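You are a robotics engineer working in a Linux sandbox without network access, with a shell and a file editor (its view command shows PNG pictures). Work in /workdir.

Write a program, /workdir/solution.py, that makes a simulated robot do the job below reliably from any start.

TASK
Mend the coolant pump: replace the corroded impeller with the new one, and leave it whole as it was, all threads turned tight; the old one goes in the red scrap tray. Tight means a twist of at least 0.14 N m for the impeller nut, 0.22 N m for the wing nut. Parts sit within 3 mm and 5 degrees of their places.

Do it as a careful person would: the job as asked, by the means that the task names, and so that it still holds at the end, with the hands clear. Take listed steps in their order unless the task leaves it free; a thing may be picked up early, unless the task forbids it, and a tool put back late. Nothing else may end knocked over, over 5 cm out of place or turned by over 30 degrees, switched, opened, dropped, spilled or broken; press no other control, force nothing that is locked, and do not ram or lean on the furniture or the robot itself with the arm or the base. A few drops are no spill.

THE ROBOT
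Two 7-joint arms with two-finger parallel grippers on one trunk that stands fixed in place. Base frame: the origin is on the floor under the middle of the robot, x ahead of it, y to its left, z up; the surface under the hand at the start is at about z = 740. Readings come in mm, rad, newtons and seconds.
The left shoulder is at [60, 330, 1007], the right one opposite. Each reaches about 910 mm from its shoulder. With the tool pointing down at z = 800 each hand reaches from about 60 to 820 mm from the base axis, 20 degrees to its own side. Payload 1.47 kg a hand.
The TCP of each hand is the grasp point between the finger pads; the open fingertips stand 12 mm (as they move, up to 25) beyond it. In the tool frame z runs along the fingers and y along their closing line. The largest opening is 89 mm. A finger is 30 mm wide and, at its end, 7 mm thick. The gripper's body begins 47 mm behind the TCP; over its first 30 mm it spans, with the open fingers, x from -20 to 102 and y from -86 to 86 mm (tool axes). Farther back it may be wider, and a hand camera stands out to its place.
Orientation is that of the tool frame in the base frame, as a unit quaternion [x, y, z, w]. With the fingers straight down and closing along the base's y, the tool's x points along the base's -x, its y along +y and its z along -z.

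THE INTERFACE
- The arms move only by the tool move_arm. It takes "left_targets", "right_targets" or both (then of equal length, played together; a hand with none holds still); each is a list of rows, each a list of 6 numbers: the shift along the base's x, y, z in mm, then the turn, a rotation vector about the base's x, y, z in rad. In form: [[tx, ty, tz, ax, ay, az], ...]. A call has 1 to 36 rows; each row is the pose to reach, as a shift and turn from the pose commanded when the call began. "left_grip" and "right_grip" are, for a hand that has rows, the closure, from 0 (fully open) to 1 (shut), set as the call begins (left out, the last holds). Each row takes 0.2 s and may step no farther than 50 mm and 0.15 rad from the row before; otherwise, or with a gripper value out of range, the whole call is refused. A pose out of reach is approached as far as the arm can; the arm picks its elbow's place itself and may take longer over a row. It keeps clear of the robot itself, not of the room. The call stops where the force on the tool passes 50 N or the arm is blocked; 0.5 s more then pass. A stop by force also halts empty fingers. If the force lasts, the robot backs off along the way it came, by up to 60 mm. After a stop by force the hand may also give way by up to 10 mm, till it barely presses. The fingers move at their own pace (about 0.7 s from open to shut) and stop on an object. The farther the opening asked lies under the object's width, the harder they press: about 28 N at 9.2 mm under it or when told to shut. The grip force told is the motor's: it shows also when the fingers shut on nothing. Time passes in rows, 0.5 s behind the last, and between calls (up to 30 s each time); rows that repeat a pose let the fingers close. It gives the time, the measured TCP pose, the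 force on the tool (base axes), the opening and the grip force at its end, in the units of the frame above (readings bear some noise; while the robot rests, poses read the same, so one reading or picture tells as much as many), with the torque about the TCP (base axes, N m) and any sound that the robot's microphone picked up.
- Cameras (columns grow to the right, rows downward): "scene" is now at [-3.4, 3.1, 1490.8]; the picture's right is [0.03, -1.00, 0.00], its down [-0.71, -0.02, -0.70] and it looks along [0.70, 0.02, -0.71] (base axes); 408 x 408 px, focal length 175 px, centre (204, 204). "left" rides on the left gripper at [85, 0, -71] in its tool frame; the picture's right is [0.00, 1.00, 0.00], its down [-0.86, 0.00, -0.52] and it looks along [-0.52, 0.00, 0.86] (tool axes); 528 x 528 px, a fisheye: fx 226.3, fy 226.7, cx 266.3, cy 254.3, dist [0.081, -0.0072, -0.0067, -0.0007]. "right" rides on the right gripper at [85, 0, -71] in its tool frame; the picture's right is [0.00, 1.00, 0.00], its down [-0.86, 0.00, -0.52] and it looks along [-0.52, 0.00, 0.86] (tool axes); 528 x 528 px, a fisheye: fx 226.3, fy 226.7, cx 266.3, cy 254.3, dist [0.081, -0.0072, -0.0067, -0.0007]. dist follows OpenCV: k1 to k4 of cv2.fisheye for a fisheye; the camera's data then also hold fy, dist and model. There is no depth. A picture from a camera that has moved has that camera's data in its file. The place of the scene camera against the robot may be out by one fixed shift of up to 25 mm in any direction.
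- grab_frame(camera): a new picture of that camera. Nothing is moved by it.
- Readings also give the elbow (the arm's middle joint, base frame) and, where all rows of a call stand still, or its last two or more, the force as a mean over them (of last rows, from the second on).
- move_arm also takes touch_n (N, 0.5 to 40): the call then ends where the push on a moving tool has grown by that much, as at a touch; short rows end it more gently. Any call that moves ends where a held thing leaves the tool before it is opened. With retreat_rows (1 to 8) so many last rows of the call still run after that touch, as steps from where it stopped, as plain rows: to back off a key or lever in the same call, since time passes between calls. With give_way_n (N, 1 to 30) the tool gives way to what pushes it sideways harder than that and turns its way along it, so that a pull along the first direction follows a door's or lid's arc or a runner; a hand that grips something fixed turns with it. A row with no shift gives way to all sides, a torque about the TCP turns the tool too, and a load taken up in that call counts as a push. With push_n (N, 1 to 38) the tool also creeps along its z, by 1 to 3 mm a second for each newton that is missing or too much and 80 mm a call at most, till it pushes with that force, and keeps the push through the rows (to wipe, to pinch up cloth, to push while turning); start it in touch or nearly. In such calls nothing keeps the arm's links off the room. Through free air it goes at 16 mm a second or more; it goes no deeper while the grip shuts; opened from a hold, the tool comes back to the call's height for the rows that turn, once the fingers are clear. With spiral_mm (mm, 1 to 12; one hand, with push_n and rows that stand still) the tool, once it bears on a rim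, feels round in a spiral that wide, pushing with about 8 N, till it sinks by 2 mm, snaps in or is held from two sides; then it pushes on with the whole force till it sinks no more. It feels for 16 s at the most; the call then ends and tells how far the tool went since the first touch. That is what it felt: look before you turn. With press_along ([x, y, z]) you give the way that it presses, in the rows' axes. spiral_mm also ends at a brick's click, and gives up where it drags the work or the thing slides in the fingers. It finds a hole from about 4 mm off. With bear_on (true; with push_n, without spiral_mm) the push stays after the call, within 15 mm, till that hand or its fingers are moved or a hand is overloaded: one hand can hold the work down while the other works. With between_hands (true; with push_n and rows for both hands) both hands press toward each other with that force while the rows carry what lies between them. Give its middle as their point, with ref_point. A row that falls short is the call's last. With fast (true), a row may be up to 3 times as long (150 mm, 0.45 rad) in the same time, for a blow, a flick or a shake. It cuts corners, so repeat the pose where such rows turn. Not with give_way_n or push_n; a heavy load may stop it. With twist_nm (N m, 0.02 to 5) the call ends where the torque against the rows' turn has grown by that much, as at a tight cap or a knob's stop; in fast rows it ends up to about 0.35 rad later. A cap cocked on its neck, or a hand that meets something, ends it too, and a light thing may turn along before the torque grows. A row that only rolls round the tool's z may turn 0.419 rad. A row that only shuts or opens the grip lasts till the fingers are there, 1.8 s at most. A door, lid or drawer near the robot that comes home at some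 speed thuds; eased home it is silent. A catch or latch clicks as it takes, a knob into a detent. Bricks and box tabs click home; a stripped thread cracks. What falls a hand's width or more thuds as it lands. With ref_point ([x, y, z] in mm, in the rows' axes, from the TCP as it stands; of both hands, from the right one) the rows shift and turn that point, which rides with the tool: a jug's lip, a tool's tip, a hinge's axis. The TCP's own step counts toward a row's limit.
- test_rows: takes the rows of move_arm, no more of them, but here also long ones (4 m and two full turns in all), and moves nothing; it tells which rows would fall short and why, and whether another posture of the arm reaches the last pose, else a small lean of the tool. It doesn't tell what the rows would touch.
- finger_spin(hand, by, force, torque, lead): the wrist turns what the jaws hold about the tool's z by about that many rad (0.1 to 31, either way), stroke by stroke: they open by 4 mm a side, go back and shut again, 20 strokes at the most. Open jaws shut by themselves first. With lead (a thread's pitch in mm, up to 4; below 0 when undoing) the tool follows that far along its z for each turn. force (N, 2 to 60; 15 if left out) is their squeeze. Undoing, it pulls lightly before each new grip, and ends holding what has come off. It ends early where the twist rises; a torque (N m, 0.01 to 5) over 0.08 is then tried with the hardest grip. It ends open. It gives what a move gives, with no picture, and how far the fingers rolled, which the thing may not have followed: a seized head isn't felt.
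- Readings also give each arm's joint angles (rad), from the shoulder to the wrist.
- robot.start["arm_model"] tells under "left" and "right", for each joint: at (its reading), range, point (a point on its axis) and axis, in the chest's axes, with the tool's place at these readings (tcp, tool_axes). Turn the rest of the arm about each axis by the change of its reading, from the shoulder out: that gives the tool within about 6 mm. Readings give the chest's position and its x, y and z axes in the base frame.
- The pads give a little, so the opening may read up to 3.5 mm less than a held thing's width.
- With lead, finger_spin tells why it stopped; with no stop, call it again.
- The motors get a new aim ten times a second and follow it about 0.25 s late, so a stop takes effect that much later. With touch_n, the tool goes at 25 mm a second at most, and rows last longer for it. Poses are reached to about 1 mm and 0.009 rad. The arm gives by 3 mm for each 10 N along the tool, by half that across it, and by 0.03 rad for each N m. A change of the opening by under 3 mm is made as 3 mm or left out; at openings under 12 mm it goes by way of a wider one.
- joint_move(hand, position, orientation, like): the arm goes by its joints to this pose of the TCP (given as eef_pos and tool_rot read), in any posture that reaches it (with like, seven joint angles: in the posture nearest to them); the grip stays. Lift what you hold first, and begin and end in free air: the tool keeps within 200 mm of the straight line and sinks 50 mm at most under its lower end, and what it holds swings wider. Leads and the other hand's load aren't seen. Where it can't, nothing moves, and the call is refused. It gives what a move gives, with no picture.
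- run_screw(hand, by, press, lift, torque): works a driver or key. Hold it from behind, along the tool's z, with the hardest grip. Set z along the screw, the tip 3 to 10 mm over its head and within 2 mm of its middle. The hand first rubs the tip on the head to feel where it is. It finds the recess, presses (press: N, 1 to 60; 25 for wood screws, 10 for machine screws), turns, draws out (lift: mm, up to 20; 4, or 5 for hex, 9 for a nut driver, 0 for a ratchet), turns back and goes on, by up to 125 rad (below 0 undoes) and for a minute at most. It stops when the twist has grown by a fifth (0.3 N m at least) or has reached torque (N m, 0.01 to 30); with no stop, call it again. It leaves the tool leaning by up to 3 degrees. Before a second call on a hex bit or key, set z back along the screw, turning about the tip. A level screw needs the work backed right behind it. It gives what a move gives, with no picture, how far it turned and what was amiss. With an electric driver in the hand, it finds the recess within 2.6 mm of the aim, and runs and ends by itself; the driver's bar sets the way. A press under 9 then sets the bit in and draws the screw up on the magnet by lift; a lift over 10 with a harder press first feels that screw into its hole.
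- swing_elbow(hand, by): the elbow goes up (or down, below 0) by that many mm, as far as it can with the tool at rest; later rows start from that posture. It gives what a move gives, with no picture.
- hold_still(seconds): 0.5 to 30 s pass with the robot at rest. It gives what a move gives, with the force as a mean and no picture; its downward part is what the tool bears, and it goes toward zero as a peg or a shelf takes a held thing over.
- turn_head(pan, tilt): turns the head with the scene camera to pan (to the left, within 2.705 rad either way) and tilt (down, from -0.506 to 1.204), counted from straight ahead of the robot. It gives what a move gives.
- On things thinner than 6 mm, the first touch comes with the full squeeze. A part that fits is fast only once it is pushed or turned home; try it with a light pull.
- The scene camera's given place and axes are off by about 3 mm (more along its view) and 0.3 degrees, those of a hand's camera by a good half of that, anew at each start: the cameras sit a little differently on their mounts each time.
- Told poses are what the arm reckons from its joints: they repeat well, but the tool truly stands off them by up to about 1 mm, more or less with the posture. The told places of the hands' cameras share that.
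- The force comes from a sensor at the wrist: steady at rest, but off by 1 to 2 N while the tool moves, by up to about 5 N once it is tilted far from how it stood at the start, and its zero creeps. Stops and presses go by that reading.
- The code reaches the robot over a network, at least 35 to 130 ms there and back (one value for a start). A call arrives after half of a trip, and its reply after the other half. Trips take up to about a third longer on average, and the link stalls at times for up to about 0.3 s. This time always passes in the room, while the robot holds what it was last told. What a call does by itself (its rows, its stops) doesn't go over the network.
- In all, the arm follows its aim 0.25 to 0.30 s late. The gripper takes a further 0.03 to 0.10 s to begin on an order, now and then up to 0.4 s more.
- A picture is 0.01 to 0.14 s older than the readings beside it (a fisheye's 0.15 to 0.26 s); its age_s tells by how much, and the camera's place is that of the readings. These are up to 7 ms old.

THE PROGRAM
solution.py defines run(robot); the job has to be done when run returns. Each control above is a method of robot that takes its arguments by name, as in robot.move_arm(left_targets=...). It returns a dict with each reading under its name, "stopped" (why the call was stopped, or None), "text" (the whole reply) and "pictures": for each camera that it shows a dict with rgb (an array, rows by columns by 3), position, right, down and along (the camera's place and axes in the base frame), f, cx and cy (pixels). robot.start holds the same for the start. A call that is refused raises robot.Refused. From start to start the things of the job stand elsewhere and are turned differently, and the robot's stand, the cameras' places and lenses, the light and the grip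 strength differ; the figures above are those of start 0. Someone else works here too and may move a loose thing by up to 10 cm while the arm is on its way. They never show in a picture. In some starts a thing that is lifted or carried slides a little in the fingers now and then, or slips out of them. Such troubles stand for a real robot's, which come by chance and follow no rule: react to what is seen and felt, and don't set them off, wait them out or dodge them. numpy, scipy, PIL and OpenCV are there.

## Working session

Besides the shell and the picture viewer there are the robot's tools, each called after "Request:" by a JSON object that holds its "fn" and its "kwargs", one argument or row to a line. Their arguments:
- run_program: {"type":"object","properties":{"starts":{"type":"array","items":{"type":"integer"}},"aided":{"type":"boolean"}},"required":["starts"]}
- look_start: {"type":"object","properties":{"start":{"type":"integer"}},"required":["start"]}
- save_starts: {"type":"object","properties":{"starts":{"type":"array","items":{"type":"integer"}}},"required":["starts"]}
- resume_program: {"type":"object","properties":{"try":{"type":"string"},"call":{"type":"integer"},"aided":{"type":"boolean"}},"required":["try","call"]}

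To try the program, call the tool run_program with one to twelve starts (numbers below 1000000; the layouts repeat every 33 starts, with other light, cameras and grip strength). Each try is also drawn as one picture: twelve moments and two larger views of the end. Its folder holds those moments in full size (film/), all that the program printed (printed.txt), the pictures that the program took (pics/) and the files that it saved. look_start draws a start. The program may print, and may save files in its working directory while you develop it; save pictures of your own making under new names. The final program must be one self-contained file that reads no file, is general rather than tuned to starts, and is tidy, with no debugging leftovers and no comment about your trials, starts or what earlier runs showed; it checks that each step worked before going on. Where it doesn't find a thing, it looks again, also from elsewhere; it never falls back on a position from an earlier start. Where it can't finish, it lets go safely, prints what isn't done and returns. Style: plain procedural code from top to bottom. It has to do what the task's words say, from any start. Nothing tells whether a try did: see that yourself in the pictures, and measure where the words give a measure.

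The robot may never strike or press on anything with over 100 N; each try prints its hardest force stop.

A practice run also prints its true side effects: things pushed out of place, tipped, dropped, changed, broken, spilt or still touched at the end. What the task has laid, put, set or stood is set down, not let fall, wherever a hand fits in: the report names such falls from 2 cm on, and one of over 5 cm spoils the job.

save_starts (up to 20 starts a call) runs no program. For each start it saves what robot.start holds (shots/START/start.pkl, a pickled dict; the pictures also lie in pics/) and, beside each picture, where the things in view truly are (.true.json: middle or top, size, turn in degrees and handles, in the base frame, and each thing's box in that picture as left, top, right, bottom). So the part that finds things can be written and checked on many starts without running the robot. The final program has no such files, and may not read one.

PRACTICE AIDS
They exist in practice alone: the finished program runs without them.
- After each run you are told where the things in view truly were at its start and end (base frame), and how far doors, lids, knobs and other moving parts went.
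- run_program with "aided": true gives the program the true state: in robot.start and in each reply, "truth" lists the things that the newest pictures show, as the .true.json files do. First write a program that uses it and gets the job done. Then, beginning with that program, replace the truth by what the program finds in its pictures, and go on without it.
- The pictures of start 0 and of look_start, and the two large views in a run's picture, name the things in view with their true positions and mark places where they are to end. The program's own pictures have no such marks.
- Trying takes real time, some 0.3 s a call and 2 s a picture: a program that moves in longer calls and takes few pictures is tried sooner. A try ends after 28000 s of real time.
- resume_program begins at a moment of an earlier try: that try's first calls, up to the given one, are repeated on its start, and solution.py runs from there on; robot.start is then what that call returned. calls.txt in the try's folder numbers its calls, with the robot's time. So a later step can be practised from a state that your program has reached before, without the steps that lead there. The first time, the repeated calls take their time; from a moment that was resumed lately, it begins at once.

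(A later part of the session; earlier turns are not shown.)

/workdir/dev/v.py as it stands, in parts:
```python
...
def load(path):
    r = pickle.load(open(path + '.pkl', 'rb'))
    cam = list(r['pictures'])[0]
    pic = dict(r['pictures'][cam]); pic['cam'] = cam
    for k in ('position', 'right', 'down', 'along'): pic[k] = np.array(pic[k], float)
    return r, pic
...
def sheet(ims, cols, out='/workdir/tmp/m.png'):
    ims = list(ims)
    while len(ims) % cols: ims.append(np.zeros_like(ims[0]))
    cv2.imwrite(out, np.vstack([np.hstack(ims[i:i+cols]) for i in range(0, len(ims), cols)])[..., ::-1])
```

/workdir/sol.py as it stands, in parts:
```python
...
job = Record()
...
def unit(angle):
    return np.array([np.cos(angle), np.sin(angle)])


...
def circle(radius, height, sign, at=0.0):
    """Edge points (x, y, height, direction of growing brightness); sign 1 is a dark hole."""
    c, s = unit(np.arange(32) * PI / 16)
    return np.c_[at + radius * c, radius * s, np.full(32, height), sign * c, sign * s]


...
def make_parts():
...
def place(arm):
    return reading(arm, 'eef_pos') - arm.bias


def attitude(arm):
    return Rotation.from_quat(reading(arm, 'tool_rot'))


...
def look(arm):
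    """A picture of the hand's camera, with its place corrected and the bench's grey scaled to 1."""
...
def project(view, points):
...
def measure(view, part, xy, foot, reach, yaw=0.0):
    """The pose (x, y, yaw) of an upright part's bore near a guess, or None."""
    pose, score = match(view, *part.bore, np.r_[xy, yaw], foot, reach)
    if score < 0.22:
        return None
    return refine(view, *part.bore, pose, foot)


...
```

```bash
cd /workdir && sed -n 1,125p runs/021_start2/log.txt | cut -c1-170
```

```text
==== STEP 0 find the pump, the new impeller and the tray (call 0, t0)
#1 t4 l n1 p(329.7 380.6 1030.5) y3.14 l0.004 F(0.1 -0.3 0.1) M(0.05 0.01 0.00) g88.9 j70.1  
#2 t5 l n2 G89 p(330.7 379.1 1029.0) y3.14 l0.004 F(0.1 -0.1 -0.1) M(0.02 0.02 0.01) g88.9 j70.1  
#3 t8 r n1 p(330.1 -379.9 1029.4) y3.14 l0.003 F(-0.6 0.3 0.1) M(-0.05 -0.10 0.00) g88.9 j70.1  
#4 t9 r n2 G89 p(330.1 -379.8 1030.6) y-3.14 l0.002 F(-0.5 0.4 0.0) M(-0.06 -0.06 0.00) g88.9 j70.0  
#5 t12 l n11 p(514.7 -1.0 1079.5) y-3.14 l0.003 F(0.2 0.1 0.1) M(-0.03 0.05 -0.01) g88.9 j70.7  
#6 t13 l n2 p(514.7 -0.7 1079.3) y-3.14 l0.004 F(-0.1 -0.1 -0.1) M(0.00 0.00 0.00) g88.9 j70.7  
#7 pic left
  << match() = ((587.01 -98.56 0.00) 0.62) pale
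  << match() = ((587.01 -98.56 1.56) 0.41) pale
  << match() = ((587.01 -99.36 1.57) 0.42) pale
  << cover_yaw() = 1.568 
  << spot(cover) = True (587.0 -98.6) T(585 -100 837) y-90.0 t0
  << spot_tray() = True (567.0 54.7) A14720 [565.0, 54.0, 744.0]
  << match() = ((633.53 -206.65 0.00) 0.95) orange
  << spot(new_impeller) = True (633.5 -206.7) T(632 -209 753) y-175.0 t0
>> calibrate (right)
#8 t17 l n11 p(330.2 379.7 1029.3) y-3.14 l0.004 F(0.1 0.0 0.0) M(0.01 0.03 -0.01) g88.9 j70.1  
#9 t21 r n10 G89 p(501.6 -99.4 901.5) y-3.14 l0.002 F(-0.3 0.3 0.0) M(-0.03 -0.05 0.00) g88.9 j70.5  
#10 t23 r n2 p(501.6 -98.8 897.5) y-3.14 l0.002 F(-0.8 0.0 0.0) M(0.00 -0.12 0.01) g88.9 j70.5  
#11 pic right
  << match() = ((585.67 -100.56 4.71) 0.80) pale
  << measure(cover) = (585.62 -100.69 4.71) 
  << match() = ((585.62 -100.69 4.70) 0.24) pale
  << match() = ((584.95 -101.02 4.70) 0.25) pale
  << cover_yaw() = 4.716 
#12 t24 r n1 p(501.3 -99.0 900.6) y-3.14 l0.002 F(-0.5 0.1 0.1) M(0.00 -0.07 0.00) g88.9 j70.5  
#13 t25 r n5 G89 p(501.5 -98.9 900.7) y-1.57 l0.004 F(-1.0 0.3 0.1) M(-0.04 -0.16 -0.01) g88.9 j7-1.1  
#14 t27 r n3 p(586.0 -101.0 900.4) y-1.57 l0.003 F(-0.6 0.1 0.1) M(-0.02 -0.09 -0.01) g88.9 j7-1.1  
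#15 t28 r n2 p(585.4 -101.1 897.3) y-1.57 l0.003 F(-0.1 0.4 0.2) M(-0.05 -0.01 0.00) g88.9 j7-1.1  
#16 pic right
  << match() = ((585.62 -99.35 4.71) 0.59) pale
  << measure(cover) = (585.41 -99.82 4.71) 
  << match() = ((585.41 -99.82 4.72) 0.31) pale
  << match() = ((585.41 -101.15 4.72) 0.36) pale
  << cover_yaw() = 4.712 
#17 t29 r n1 p(585.7 -101.1 900.8) y-1.57 l0.003 F(-0.9 0.4 0.2) M(-0.06 -0.13 0.00) g88.9 j7-1.1  
#18 t30 r n1 G89 p(585.6 -101.2 900.4) y-1.57 l0.000 F(-0.9 0.3 0.1) M(-0.04 -0.14 0.00) g88.9 j7-1.1  
#19 t32 r n8 p(585.3 -101.0 900.6) y1.56 l0.004 F(-0.5 0.2 0.0) M(-0.04 -0.08 0.00) g88.9 j71.9  
#20 t33 r n2 p(585.3 -100.6 897.4) y1.57 l0.006 F(-0.3 0.1 0.1) M(-0.02 -0.05 0.00) g88.9 j71.9  
#21 pic right
  << match() = ((586.28 -103.69 4.71) 0.52) pale
  << measure(cover) = (586.21 -103.25 4.71) 
  << match() = ((586.21 -103.25 4.70) 0.30) pale
  << match() = ((586.54 -100.92 4.71) 0.42) pale
  << cover_yaw() = 4.713 
#22 t34 r n1 p(585.6 -100.5 901.1) y1.57 l0.004 F(-0.5 0.5 -0.1) M(-0.08 -0.07 0.00) g88.9 j71.9  
#23 t35 r n1 G89 p(585.4 -100.5 900.7) y1.57 l0.006 F(-0.6 0.6 -0.1) M(-0.08 -0.08 0.00) g88.9 j71.9  
#24 t36 r n4 p(585.7 -100.6 900.9) y-3.14 l0.002 F(-0.7 -0.1 0.0) M(-0.01 -0.11 0.00) g88.9 j70.4  
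#25 t38 r n2 p(585.8 -101.2 897.3) y-3.14 l0.000 F(-0.7 0.2 0.2) M(-0.03 -0.09 0.00) g88.9 j70.4  
#26 pic right
  << match() = ((587.95 -100.35 4.71) 0.57) pale
  << measure(cover) = (587.72 -100.38 4.71) 
  << match() = ((587.72 -100.38 4.74) 0.15) pale
  << match() = ((586.05 -101.04 4.70) 0.23) pale
  << cover_yaw() = 4.716 
#27 t41 r n14 G27 to3 p(585.6 -100.7 880.6) y-3.14 l0.000 F(-0.4 0.1 0.4) M(-0.04 -0.04 0.01) g26.8 j70.4 STOP:stopped in row 12 (right hand): the force on the tool chang
#28 t42 r n1 p(585.6 -100.5 900.5) y-3.14 l0.002 F(-0.5 0.6 -0.1) M(-0.10 -0.08 0.00) g26.8 j70.4  
  << calibrate(right) = None pump (585.85 -101.31) 4.7146 lens (0.26 0.61 -3.35) bias (0.00 0.00 0.60)
==== STEP 1 take off the first wing nut (call 28, t42)
#29 t44 r n5 G50 p(585.8 -100.9 900.1) y1.57 l0.002 F(-0.5 0.9 0.4) M(-0.14 -0.07 0.00) g49.7 j71.9  
#30 t45 r n2 p(585.3 -41.6 901.3) y1.57 l0.003 F(-0.2 0.1 -0.1) M(-0.02 -0.03 0.00) g49.7 j72.0  
#31 t46 r n2 p(585.8 -41.5 893.0) y1.57 l0.002 F(-0.5 0.3 -0.1) M(-0.05 -0.07 0.00) g49.7 j71.9  
#32 t48 r n8 to4 p(585.6 -41.7 853.1) y1.58 l0.002 F(-0.4 0.6 0.4) M(-0.08 -0.06 0.01) g49.7 j71.9  
>> back_off (right first_wing_nut)
#33 t50 r n1 G0 p(584.8 -41.5 853.8) y1.58 l0.002 F(-1.1 0.7 0.6) M(-0.09 -0.06 0.01) g16.1 j71.9  
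#34 t52 r n9 p(585.0 -36.8 854.6) y-1.56 l0.013 F(4.3 7.9 -6.8) M(0.16 -0.18 -0.01) g15.6 j7-1.0  
#35 t56 r n9 G50 p(585.3 -42.3 854.2) y1.57 l0.003 F(-0.3 0.1 -0.2) M(-0.04 -0.03 0.00) g49.9 j71.9  
#36 t57 r n1 G0 p(585.2 -41.0 853.9) y1.57 l0.003 F(-1.4 0.3 0.0) M(-0.05 -0.08 0.00) g15.6 j71.9  
#37 t59 r n9 p(585.4 -37.9 854.7) y-1.57 l0.003 F(3.3 7.5 -4.6) M(0.06 -0.18 -0.01) g15.6 j7-1.0  
#38 t62 r n9 G50 p(585.1 -39.9 854.5) y1.57 l0.004 F(-0.9 0.3 0.2) M(-0.05 -0.13 0.01) g49.9 j71.9  
#39 t64 r n1 G0 p(585.1 -40.3 854.5) y1.57 l0.002 F(-1.3 0.2 0.1) M(-0.03 -0.14 -0.01) g15.6 j71.9  
#40 t66 r n9 p(585.4 -39.0 855.2) y-1.57 l0.004 F(2.8 4.7 -4.2) M(-0.03 -0.16 -0.02) g15.6 j7-1.0  
#41 t70 r n9 G50 p(585.3 -40.2 855.9) y1.57 l0.004 F(-0.8 0.7 -0.5) M(-0.11 -0.11 0.00) g49.9 j71.9  
#42 t71 r n1 G0 p(585.3 -40.6 855.7) y1.57 l0.003 F(-1.8 0.3 0.0) M(-0.08 -0.05 -0.01) g15.6 j71.9  
#43 t73 r n9 p(585.0 -38.7 856.0) y-1.56 l0.006 F(3.2 4.8 -5.0) M(0.01 -0.11 -0.03) g15.6 j7-1.0  
#44 t77 r n9 G50 p(585.2 -39.3 855.3) y1.57 l0.006 F(-0.2 0.2 0.2) M(-0.02 -0.03 0.02) g49.9 j71.9  
#45 t78 r n1 G0 p(585.4 -39.6 855.6) y1.57 l0.006 F(-1.2 0.2 -0.1) M(-0.06 -0.07 -0.02) g15.6 j71.9  
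#46 t80 r n9 p(585.1 -39.4 856.4) y-1.57 l0.003 F(2.8 3.5 -3.4) M(-0.01 -0.17 -0.03) g15.6 j7-1.0  
#47 t84 r n9 G50 p(585.0 -39.8 856.8) y1.57 l0.006 F(-0.5 0.6 0.0) M(-0.08 -0.07 0.01) g49.9 j72.0  
#48 t85 r n1 G0 p(585.2 -40.1 856.6) y1.57 l0.004 F(-0.6 0.1 0.0) M(-0.03 -0.04 -0.01) g15.6 j71.9  
#49 t87 r n9 p(585.1 -39.2 857.6) y-1.56 l0.004 F(2.6 3.2 -5.4) M(0.03 -0.18 -0.01) g15.6 j7-1.0  
#50 t91 r n9 G50 p(584.9 -39.4 857.8) y1.57 l0.002 F(-0.2 0.5 0.3) M(-0.07 -0.03 0.01) g49.9 j71.9  
#51 t92 r n1 G0 p(585.2 -39.7 857.6) y1.57 l0.002 F(-1.4 0.3 0.5) M(-0.08 -0.06 -0.03) g15.6 j71.9  
#52 t94 r n9 p(585.3 -39.3 858.2) y-1.57 l0.003 F(0.8 1.4 -7.4) M(-0.04 -0.13 0.03) g15.6 j7-1.0  
#53 t98 r n9 G50 p(585.1 -39.3 858.2) y1.57 l0.002 F(-0.5 0.1 -0.1) M(0.00 -0.07 0.00) g49.9 j72.0  
#54 t100 r n1 G0 p(585.3 -39.8 858.2) y1.57 l0.003 F(-0.5 0.3 0.1) M(-0.03 -0.04 -0.01) g15.6 j72.0  
#55 t102 r n9 p(585.0 -39.2 859.0) y-1.56 l0.003 F(2.8 3.6 -5.6) M(-0.06 -0.18 -0.01) g15.6 j7-1.0  
#56 t105 r n9 G50 p(584.5 -39.6 858.3) y1.57 l0.006 F(-0.6 0.3 -0.2) M(-0.06 -0.08 0.02) g49.9 j72.0  
#57 t106 r n1 G0 p(585.2 -40.0 858.0) y1.57 l0.004 F(0.6 0.7 0.0) M(-0.06 -0.15 -0.02) g16.1 j72.0  
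#58 t109 r n9 p(585.3 -39.1 858.9) y-1.56 l0.004 F(3.3 3.6 -4.6) M(-0.06 -0.16 -0.02) g16.1 j7-1.0  
#59 t112 r n9 G50 p(585.1 -39.9 858.8) y1.57 l0.002 F(-0.2 0.4 0.4) M(-0.07 -0.04 0.01) g49.7 j72.0  
#60 t113 r n1 G0 p(585.1 -39.9 858.7) y1.57 l0.002 F(-1.3 0.1 0.3) M(-0.05 -0.16 -0.02) g16.1 j72.0  
#61 t116 r n9 p(585.3 -39.2 859.6) y-1.57 l0.004 F(0.3 1.0 -5.4) M(0.00 -0.16 0.00) g16.1 j7-1.0  
#62 t120 r n9 G50 p(584.8 -40.3 859.0) y1.57 l0.002 F(-0.7 0.9 0.0) M(-0.14 -0.10 0.01) g49.7 j72.0  
#63 t121 r n1 G0 p(585.2 -39.9 859.9) y1.57 l0.004 F(-0.3 0.8 0.2) M(-0.08 -0.05 -0.03) g16.1 j72.0  
#64 t123 r n9 p(585.4 -39.2 860.6) y-1.57 l0.004 F(0.5 1.4 -7.1) M(-0.01 -0.15 0.03) g16.1 j7-1.0  
#65 t126 r n9 G50 p(585.0 -39.5 860.7) y1.57 l0.000 F(-0.3 0.4 0.4) M(-0.05 -0.02 0.02) g49.7 j72.0  
#66 t128 r n1 G0 p(585.2 -39.8 859.7) y1.57 l0.002 F(-0.4 0.3 -0.1) M(-0.06 -0.07 -0.02) g16.1 j72.0  
#67 t130 r n9 p(585.7 -39.9 864.0) y-1.57 l0.004 F(-0.4 0.3 -0.1) M(-0.04 -0.05 0.00) g16.1 j7-0.9  
#68 t132 r n7 to4 p(585.3 -39.5 876.7) y-1.57 l0.004 F(-0.5 0.3 -0.2) M(-0.04 -0.07 0.00) g16.1 j7-1.0  
  << back_off(right first_wing_nut) = 12.00 home (585.25 -39.56)
>> park (right right)
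  << free_spot(right first_wing_nut right) = ((425.85 -161.31) -1.52) 
>> set_down (right (425.9 -161.3) 740.0 -1.5)
#69 t134 r n1 p(584.9 -39.8 901.0) y-1.57 l0.004 F(-0.5 0.5 0.1) M(-0.07 -0.07 0.01) g16.1 j7-1.0  
#70 t136 r n6 p(426.8 -160.3 901.3) y-1.57 l0.004 F(-0.2 0.1 0.0) M(-0.01 -0.05 0.01) g16.1 j7-1.2  
#71 t137 r n1 p(426.1 -161.0 900.3) y-1.52 l0.004 F(-0.3 0.0 -0.4) M(0.00 -0.05 0.00) g16.1 j7-1.2  
#72 t139 r n4 p(426.1 -160.9 812.1) y-1.52 l0.004 F(-0.5 -0.1 0.1) M(0.02 -0.06 0.01) g16.1 j7-1.2  
#73 t141 r n7 to4 p(426.5 -160.6 780.5) y-1.52 l0.002 F(-0.4 0.3 0.1) M(-0.05 -0.06 0.01) g16.1 j7-1.1  
#74 t143 r n10 to3 p(426.4 -160.5 766.5) y-1.52 l0.004 F(-0.5 0.5 0.8) M(-0.09 -0.06 0.01) g16.1 j7-1.1 STOP:stopped in row 9 (right hand): the force on the tool changed 
#75 t144 r n1 G50 p(426.4 -160.6 766.5) y-1.52 l0.002 F(-0.4 0.5 0.2) M(-0.08 -0.06 0.01) g49.7 j7-1.1  
#76 t146 r n2 p(425.9 -160.8 812.4) y-1.52 l0.004 F(-0.6 0.4 -0.2) M(-0.07 -0.08 0.01) g49.7 j7-1.2  
  << set_down(right) = True 
  << park(right right) = None 
==== STEP 2 take off the second wing nut (call 76, t146)
#77 t147 r n3 p(426.2 -161.0 900.8) y-1.52 l0.004 F(-0.3 0.3 -0.3) M(-0.05 -0.04 0.01) g49.7 j7-1.2  
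#78 t150 r n9 G50 p(426.0 -160.9 900.5) y1.57 l0.003 F(-0.5 0.3 0.0) M(-0.05 -0.07 0.01) g49.7 j71.9  
#79 t152 r n5 p(586.0 -161.4 901.3) y1.57 l0.002 F(-0.5 0.3 -0.2) M(-0.05 -0.07 0.01) g49.7 j72.0  
#80 t153 r n2 p(585.2 -161.2 892.9) y1.57 l0.002 F(-0.6 0.1 0.2) M(-0.02 -0.09 0.01) g49.7 j72.0  
#81 t155 r n8 to4 p(585.3 -160.8 854.1) y1.57 l0.002 F(-1.0 -0.1 0.1) M(0.02 -0.13 0.01) g49.7 j72.1  
>> back_off (right second_wing_nut)
#82 t157 r n1 G0 p(585.1 -160.9 854.2) y1.57 l0.000 F(-4.0 0.7 1.9) M(-0.02 -0.10 -0.01) g16.1 j72.0  
#83 t160 r n9 p(585.1 -157.7 854.8) y-1.56 l0.004 F(1.1 6.5 -3.6) M(0.18 -0.08 -0.02) g15.6 j7-0.8  
#84 t163 r n9 G50 p(586.0 -161.4 854.0) y1.57 l0.000 F(-0.1 0.7 0.0) M(-0.09 -0.01 0.02) g49.9 j72.0  
```

```bash
cd /workdir && cat > dev/rp.py <<'EOF'
import sys, json, pickle, numpy as np, cv2
sys.path.insert(0, '/workdir')
import sol as S
from sol import job, Record
from v import sheet
np.set_printoptions(precision=2, suppress=True, linewidth=170)
def metas(run): return {m['n']: m for m in pickle.load(open(f'/workdir/runs/{run}/meta.pkl', 'rb'))}
def view(run, m, raw=False):
    base = f"/workdir/runs/{run}/pics/{m['n']:03d}_{m['cam']}"
    pic = json.load(open(base + '.json')); pic['rgb'] = cv2.imread(base + '.png')[..., ::-1].copy()
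    job.robot = Record(grab_frame=lambda camera: {'pictures': {camera: pic}})
    job.reply = {m['cam'] + '_eef_pos': m['pos'], m['cam'] + '_tool_rot': m['rot']}
    arm = Record(name=m['cam'], bias=np.zeros(3) if raw else m['bias'], lens=None if raw else m['lens'])
    v = S.look(arm); v.raw = pic['rgb']; v.arm = arm; v.tcp = S.place(arm); v.R = S.attitude(arm)
    return v
def plan(v, c, z, half, n=200):
    g = np.linspace(-half, half, n + 1); X, Y = np.meshgrid(c[0] + g, c[1] + g)
    return cv2.remap(v.raw, *S.project(v, np.dstack([X, Y, np.full_like(X, z)])), cv2.INTER_CUBIC)
def ring(im, half, r, d=(0, 0), col=(0, 255, 0)):
    n = im.shape[0] - 1
    for a in np.arange(0, 6.28, 0.2):
        p = (np.array(d) + r * S.unit(a) + half) * n / 2 / half
        cv2.circle(im, (int(round(p[0])), int(round(p[1]))), 0, col, 2)
    return im
def true(m, name): return [t for t in m['truth'] or [] if t['name'] == name]
EOF
cat > tmp/a.py <<'EOF'
import sys; sys.path.insert(0,'/workdir/dev')
from rp import *
run='021_start2'; M=metas(run); S.make_parts(); ims=[]
for n,m in M.items():
    w=m['who']
    if 'calibrate' in w or m['held']=='cover' or 'check' in w[-1:]:
        v=view(run,m); foot=819 if not m['held'] else v.tcp[2]-38
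        c=v.tcp[:2] if n!=11 else np.array([585,-100.])
        p=S.measure(v,job.cover,c,foot,8)
        print(n,w,v.tcp,v.R.as_matrix()[:,2]*1000,p,[t['centre'] for t in true(m,'pump cover')])
        ims.append(ring(plan(v,p,foot+36,22,260),22,13))
sheet(ims,5)
EOF
python3 tmp/a.py; ls runs/021_start2/pics | head -20; grep -n "STEP 7" runs/021_start2/log.txt
```

```text
000_left.json
000_left.png
000_right.json
000_right.png
000_scene.json
000_scene.png
008_left.json
008_left.png
014_right.json
014_right.png
020_right.json
020_right.png
026_right.json
026_right.png
032_right.json
032_right.png
259_right.json
259_right.png
270_right.json
270_right.png
300:==== STEP 7 fit the new impeller (call 229, t436)Traceback (most recent call last):
  File "/workdir/tmp/a.py", line 7, in <module>
    v=view(run,m); foot=819 if not m['held'] else v.tcp[2]-38
  File "/workdir/dev/rp.py", line 10, in view
    pic = json.load(open(base + '.json')); pic['rgb'] = cv2.imread(base + '.png')[..., ::-1].copy()
                    ~~~~^^^^^^^^^^^^^^^^
FileNotFoundError: [Errno 2] No such file or directory: '/workdir/runs/021_start2/pics/011_right.json'
```

View /workdir/tmp/m.png

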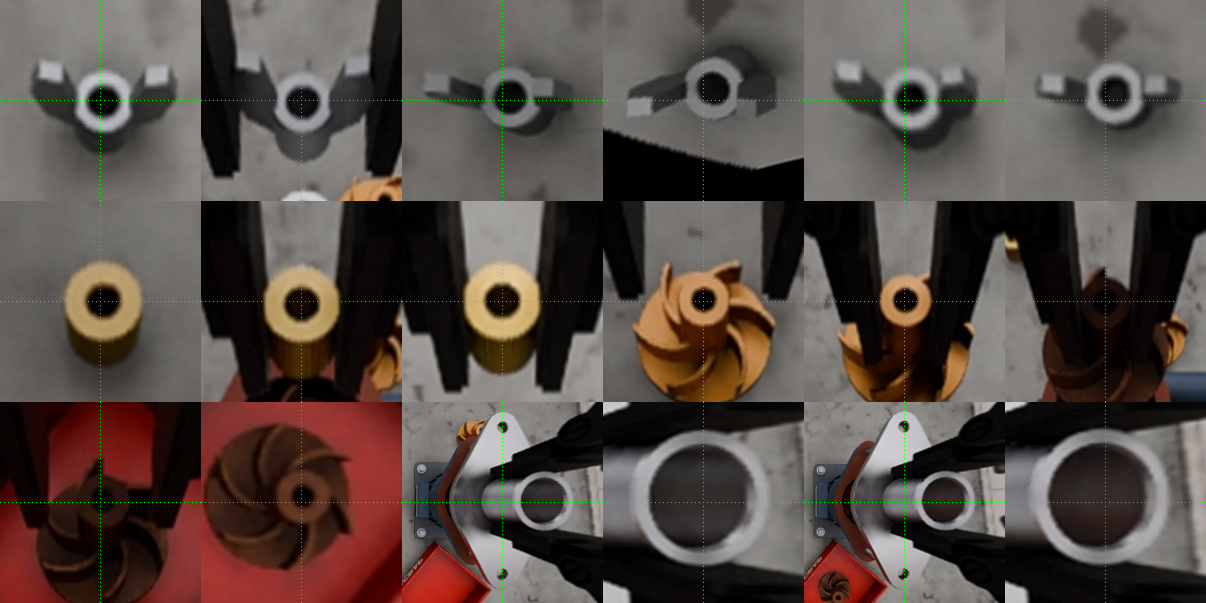

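```bash
cd /workdir && head -14 runs/021_start2/calls.txt | cut -c1-150; python3 - <<'EOF'
s=open('/workdir/dev/rp.py').read()
s=s.replace("def metas(run): return {m['n']: m for m in pickle.load(open(f'/workdir/runs/{run}/meta.pkl', 'rb'))}",
"""def metas(run):
    import glob, os
    files = sorted((f[:-4] for f in glob.glob(f'/workdir/runs/{run}/pics/*.png') if not os.path.basename(f).startswith('000')), key=lambda f: int(os.path.basename(f).split('_')[0]))
    ms = pickle.load(open(f'/workdir/runs/{run}/meta.pkl', 'rb'))
    for m, f in zip(ms[::-1], files[::-1]): m['file'] = f
    return {m['n']: m for m in ms}""")
s=s.replace('''base = f"/workdir/runs/{run}/pics/{m['n']:03d}_{m['cam']}"''',"base = m['file']")
open('/workdir/dev/rp.py','w').write(s)
EOF
python3 tmp/a.py; sed -n '/STEP 7/,/STEP 8/p' runs/021_start2/log.txt | grep -v match | cut -c1-150
```

```text
1 3.7 s joint_move
2 4.7 s move_arm
3 8.3 s joint_move
4 9.4 s move_arm
5 12.2 s move_arm
6 13.3 s move_arm
7 13.5 s grab_frame
8 17.3 s move_arm
9 20.7 s move_arm
10 22.6 s move_arm
11 22.7 s grab_frame
12 23.6 s move_arm
13 25.3 s move_arm
14 26.6 s move_arm
11 ['prepare', 'inner', 'calibrate', 'look'] [501.6 -98.8 897.5] [    0.    -2. -1000.] [ 585.62 -100.68    0.  ] [[585.0, -100.0, 837.0]]
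16 ['prepare', 'inner', 'calibrate', 'look'] [ 585.4 -101.1  897.3] [    0.      -2.83 -1000.  ] [585.41 -99.82   0.  ] [[585.0, -100.0, 837.0]]
21 ['prepare', 'inner', 'calibrate', 'look'] [ 585.3 -100.6  897.4] [  -4.24   -4.24 -999.98] [ 586.2  -103.25    0.  ] [[585.0, -100.0, 837.0]]
26 ['prepare', 'inner', 'calibrate', 'look'] [ 585.8 -101.2  897.3] [    0.     0. -1000.] [ 587.71 -100.38    0.  ] [[585.0, -100.0, 837.0]]
361 ['grasp', 'inner', 'in_hand', 'look'] [386.3 -23.1 777.9] [    0.    -2. -1000.] [385.88 -24.98   0.  ] [[385.0, -23.0, 758.0]]
365 ['offer', 'inner', 'in_hand', 'look'] [ 585.4 -100.9  900.4] [   0.01   -4.   -999.99] [ 586.54 -103.33    0.  ] [[585.0, -102.0, 880.0]]
377 ['grasp', 'inner', 'in_hand', 'look'] [384.8 -22.7 778. ] [    0.     0. -1000.] [385.08 -24.61   0.  ] [[385.0, -23.0, 758.0]]
381 ['offer', 'inner', 'in_hand', 'look'] [ 585.7 -101.3  900.1] [    0.    -2. -1000.] [ 586.63 -103.07    0.  ] [[586.0, -102.0, 880.0]]
==== STEP 7 fit the new impeller (call 229, t436)
>> fetch (right new_impeller)
#230 t438 r n4 G36 p(482.0 54.5 950.2) y2.16 l0.004 F(-0.2 0.4 0.2) M(-0.06 -0.04 0.00) g35.9 j71.1  
#231 t441 r n8 p(633.7 -206.2 900.5) y2.17 l0.004 F(-0.8 0.7 0.0) M(-0.10 -0.12 0.00) g35.9 j70.6  
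#232 t443 r n3 p(633.2 -206.4 824.7) y2.17 l0.004 F(-0.8 0.2 0.2) M(-0.02 -0.12 0.00) g35.9 j70.6  
#233 pic right
  << inspect(new_impeller) = False (633.5 -206.7) T(567 -260 753) y-178.0 t0
>> search (new_impeller ())
#234 t444 r n2 p(632.8 -206.9 900.5) y2.17 l0.004 F(-0.8 0.4 -0.3) M(-0.06 -0.12 0.00) g35.9 j70.6  
#235 t445 r n3 p(548.2 -207.4 950.7) y2.17 l0.006 F(-0.4 0.5 0.3) M(-0.07 -0.06 0.01) g35.9 j70.6  
#236 t447 r n3 p(548.2 -206.5 949.6) y-3.14 l0.006 F(-0.2 0.6 0.1) M(-0.07 -0.03 0.00) g35.9 j7-0.4  
#237 t448 r n2 p(548.3 -207.2 950.0) y3.14 l0.004 F(-0.6 0.7 -0.4) M(-0.10 -0.09 0.00) g35.9 j7-0.3  
#238 pic right
  << spot(new_impeller) = True (569.5 -260.5) T(567 -260 753) y-178.0 t0
  << search(new_impeller) = None 
#239 t449 r n4 G36 p(548.5 -206.9 950.1) y2.29 l0.002 F(-0.6 0.3 -0.3) M(-0.03 -0.08 0.00) g35.9 j70.4  
#240 t450 r n2 p(569.7 -260.6 900.2) y2.29 l0.002 F(-0.2 0.7 0.2) M(-0.09 -0.05 -0.01) g35.9 j70.3  
#241 t452 r n3 p(569.6 -260.8 824.4) y2.29 l0.002 F(-0.5 0.5 -0.1) M(-0.07 -0.07 -0.01) g35.9 j70.3  
#242 pic right
  << measure(new_impeller) = (567.91 -261.75 0.00) 
  << inspect(new_impeller) = True (567.9 -261.7) T(567 -260 753) y-178.0 t0
>> grasp (right new_impeller -4.0 0.0)
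#243 t453 r n1 p(567.9 -262.2 824.3) y2.29 l0.002 F(-0.5 0.7 -0.4) M(-0.09 -0.08 0.00) g35.9 j70.3  
#244 t455 r n9 to4 p(567.6 -262.3 779.8) y2.29 l0.002 F(-0.2 0.5 0.1) M(-0.07 -0.02 0.01) g35.9 j70.2  
#245 t456 r n1 G0 p(567.5 -262.2 779.8) y2.29 l0.002 F(-0.9 0.3 0.3) M(-0.07 -0.08 0.00) g18.7 j70.2  
#246 pic right
  << measure(new_impeller) = (567.03 -262.27 -0.00) 
  << in_hand(right) = (0.254 0.400 3.990) T(567 -261 753) y-178.0 t0
  << grasp(right new_impeller) = True 
  << fetch(right new_impeller) = None 
>> offer (right new_impeller -1.6 (0.0 0.0))
#247 t458 r n4 p(567.3 -262.4 900.7) y2.29 l0.002 F(-0.4 0.2 -1.6) M(-0.02 -0.06 0.00) g18.7 j70.3  
#248 t460 r n6 p(567.8 -262.6 900.8) y-1.57 l0.003 F(-0.8 0.9 -1.0) M(-0.13 -0.12 -0.01) g18.7 j7-1.9  
#249 t462 r n5 p(584.8 -100.6 900.3) y-1.57 l0.003 F(-0.5 -0.1 -1.4) M(-0.01 -0.07 0.01) g18.7 j7-1.6  
#250 t463 r n2 p(584.7 -99.9 900.2) y-1.57 l0.002 F(-0.1 0.2 -1.5) M(-0.03 -0.01 0.00) g18.7 j7-1.6  
#251 pic right
  << measure(new_impeller) = (585.48 -103.23 2.42) 
  << in_hand(right) = (3.334 0.777 3.990) T(585 -102 873) y-39.0 t0
  << offer(right new_impeller) = False 
>> park (right right)
  << free_spot(right new_impeller right) = ((465.85 -341.31) -1.52) 
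>> set_down (right (465.9 -341.3) 740.0 -1.5)
#252 t465 r n7 p(465.4 -341.9 900.3) y-1.57 l0.002 F(-0.5 0.8 -1.1) M(-0.10 -0.07 -0.01) g18.7 j7-2.0  
#253 t466 r n1 p(465.7 -342.1 900.2) y-1.52 l0.002 F(-0.6 0.9 -1.7) M(-0.12 -0.08 0.00) g18.7 j7-2.1  
#254 t467 r n3 p(465.8 -341.1 824.3) y-1.52 l0.002 F(-1.0 0.9 -1.3) M(-0.12 -0.14 0.01) g18.7 j7-2.1  
#255 t469 r n7 to4 p(465.3 -341.9 792.5) y-1.52 l0.002 F(-0.7 0.8 -1.2) M(-0.12 -0.10 0.01) g18.7 j7-2.1  
#256 t472 r n10 to3 p(466.2 -341.7 779.7) y-1.52 l0.002 F(-0.3 -0.1 0.1) M(-0.07 -0.06 0.01) g18.7 j7-2.2 STOP:stopped in row 8 (right hand): the forc
#257 t472 r n1 G36 p(466.2 -341.7 779.7) y-1.52 l0.003 F(-0.6 0.2 -0.2) M(-0.02 -0.08 0.00) g35.9 j7-2.2  
#258 t474 r n2 p(465.6 -341.7 824.2) y-1.52 l0.000 F(-0.5 0.5 -0.1) M(-0.06 -0.09 0.00) g35.9 j7-2.1  
  << set_down(right) = True 
  << park(right right) = None 
>> fetch (right new_impeller)
#259 t475 r n2 G36 p(465.9 -341.8 824.4) y-1.52 l0.003 F(-0.6 0.7 -0.1) M(-0.10 -0.08 0.00) g35.9 j7-2.1  
#260 pic right
  << measure(new_impeller) = (466.60 -344.85 2.47) 
  << inspect(new_impeller) = True (466.6 -344.8) T(466 -343 753) y-36.0 t0
>> grasp (right new_impeller -1.5 0.0)
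#261 t476 r n1 p(466.6 -344.4 824.4) y-1.52 l0.002 F(-0.7 0.7 -0.4) M(-0.10 -0.11 0.00) g35.9 j7-2.1  
#262 t478 r n9 to4 p(466.5 -345.3 779.7) y-1.52 l0.002 F(-0.4 0.7 -0.2) M(-0.11 -0.05 0.00) g35.9 j7-2.2  
#263 t479 r n1 G0 p(466.3 -345.4 779.5) y-1.52 l0.002 F(-0.5 0.7 -0.2) M(-0.13 -0.05 0.00) g18.7 j7-2.2  
#264 pic right
  << measure(new_impeller) = (466.57 -345.18 2.47) 
  << in_hand(right) = (-0.209 0.279 3.990) T(466 -343 753) y-36.0 t0
  << grasp(right new_impeller) = True 
  << fetch(right new_impeller) = None 
>> offer (right new_impeller -1.6 (0.0 0.0))
#265 t481 r n4 p(465.9 -344.9 900.1) y-1.52 l0.004 F(-0.3 0.4 -1.8) M(-0.07 -0.03 0.00) g18.7 j7-2.1  
#266 t482 r n1 p(466.6 -344.9 901.0) y-1.57 l0.002 F(-0.8 0.3 -1.5) M(-0.04 -0.12 0.00) g18.7 j7-2.0  
#267 t484 r n7 p(585.3 -100.3 900.3) y-1.57 l0.003 F(-0.4 0.1 -1.7) M(-0.04 -0.07 0.00) g18.7 j7-1.6  
#268 t485 r n2 p(584.8 -100.2 900.6) y-1.57 l0.004 F(-0.7 0.5 -1.7) M(-0.07 -0.11 0.00) g18.7 j7-1.6  
#269 pic right
  << measure(new_impeller) = (585.70 -99.49 2.42) 
  << in_hand(right) = (-0.709 0.898 3.990) T(585 -98 873) y-39.0 t0
#270 t486 r n1 p(584.0 -100.6 900.8) y-1.57 l0.003 F(-0.3 0.8 -1.5) M(-0.11 -0.06 0.01) g18.7 j7-1.6  
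#271 t488 r n4 to4 p(583.6 -100.7 883.6) y-1.57 l0.003 F(-0.7 0.5 -1.3) M(-0.06 -0.11 0.00) g18.7 j7-1.6  
#272 t489 r n2 p(584.8 -100.9 883.7) y-1.57 l0.006 F(-0.6 0.2 -1.2) M(-0.03 -0.08 0.00) g18.7 j7-1.6  
#273 t490 r n2 p(583.5 -99.7 883.3) y-1.57 l0.003 F(-1.0 0.2 -1.2) M(-0.03 -0.15 0.00) g18.7 j7-1.6  
#274 t491 r n2 p(584.8 -100.6 883.8) y-1.57 l0.003 F(-0.6 0.7 -1.4) M(-0.10 -0.07 0.00) g18.7 j7-1.6  
  << offer(right new_impeller) = True 
>> press_on (right new_impeller)
#275 t493 r n7 to4 p(584.8 -101.1 875.0) y-1.57 l0.003 F(-0.2 -0.6 0.2) M(-0.13 -0.09 0.00) g18.7 j7-1.6  
#276 t495 r n8 p(584.7 -98.7 870.5) y1.57 l0.002 F(-0.2 3.1 0.9) M(-0.02 -0.09 0.01) g18.7 j71.4  
#277 t497 r n8 p(585.0 -100.7 865.8) y-1.57 l0.004 F(-2.0 0.6 4.4) M(-0.10 -0.02 -0.03) g18.7 j7-1.6  
#278 t500 r n8 p(584.7 -98.4 861.2) y1.58 l0.008 F(-3.5 4.8 4.6) M(-0.02 -0.06 0.04) g18.7 j71.3  
#279 t502 r n8 p(585.5 -101.0 855.8) y-1.57 l0.004 F(-2.8 0.5 5.0) M(-0.10 -0.06 -0.05) g18.7 j7-1.6  
#280 t504 r n8 p(585.1 -98.5 851.2) y1.58 l0.002 F(-3.3 4.5 3.8) M(0.00 -0.11 0.05) g18.7 j71.3  
#281 t507 r n8 p(585.0 -100.7 846.0) y-1.57 l0.006 F(-1.0 0.8 3.9) M(-0.13 0.03 -0.01) g18.7 j7-1.6  
#282 t509 r n8 p(585.1 -99.3 842.4) y1.58 l0.007 F(-3.9 3.3 6.3) M(-0.04 -0.09 0.09) g18.7 j71.3  
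#283 t511 r n8 p(585.2 -99.7 842.2) y-1.57 l0.003 F(-7.2 0.5 16.0) M(-0.17 0.33 -0.09) g18.7 j7-1.6  
#284 t512 r n1 p(585.2 -99.7 842.2) y-1.57 l0.003 F(2.1 1.9 -2.4) M(0.02 -0.01 -0.04) g18.5 j7-1.6  
#285 t513 r n1 G36 p(584.8 -99.6 843.2) y-1.57 l0.000 F(-0.8 0.5 -0.1) M(-0.06 -0.11 0.01) g35.9 j7-1.6  
  << press_on(right new_impeller) = True 
#286 t514 r n2 p(585.4 -100.4 900.7) y-1.58 l0.003 F(-0.7 0.4 -0.3) M(-0.06 -0.10 0.00) g35.9 j7-1.6  
==== STEP 8 tighten the impeller nut (call 286, t514)
```

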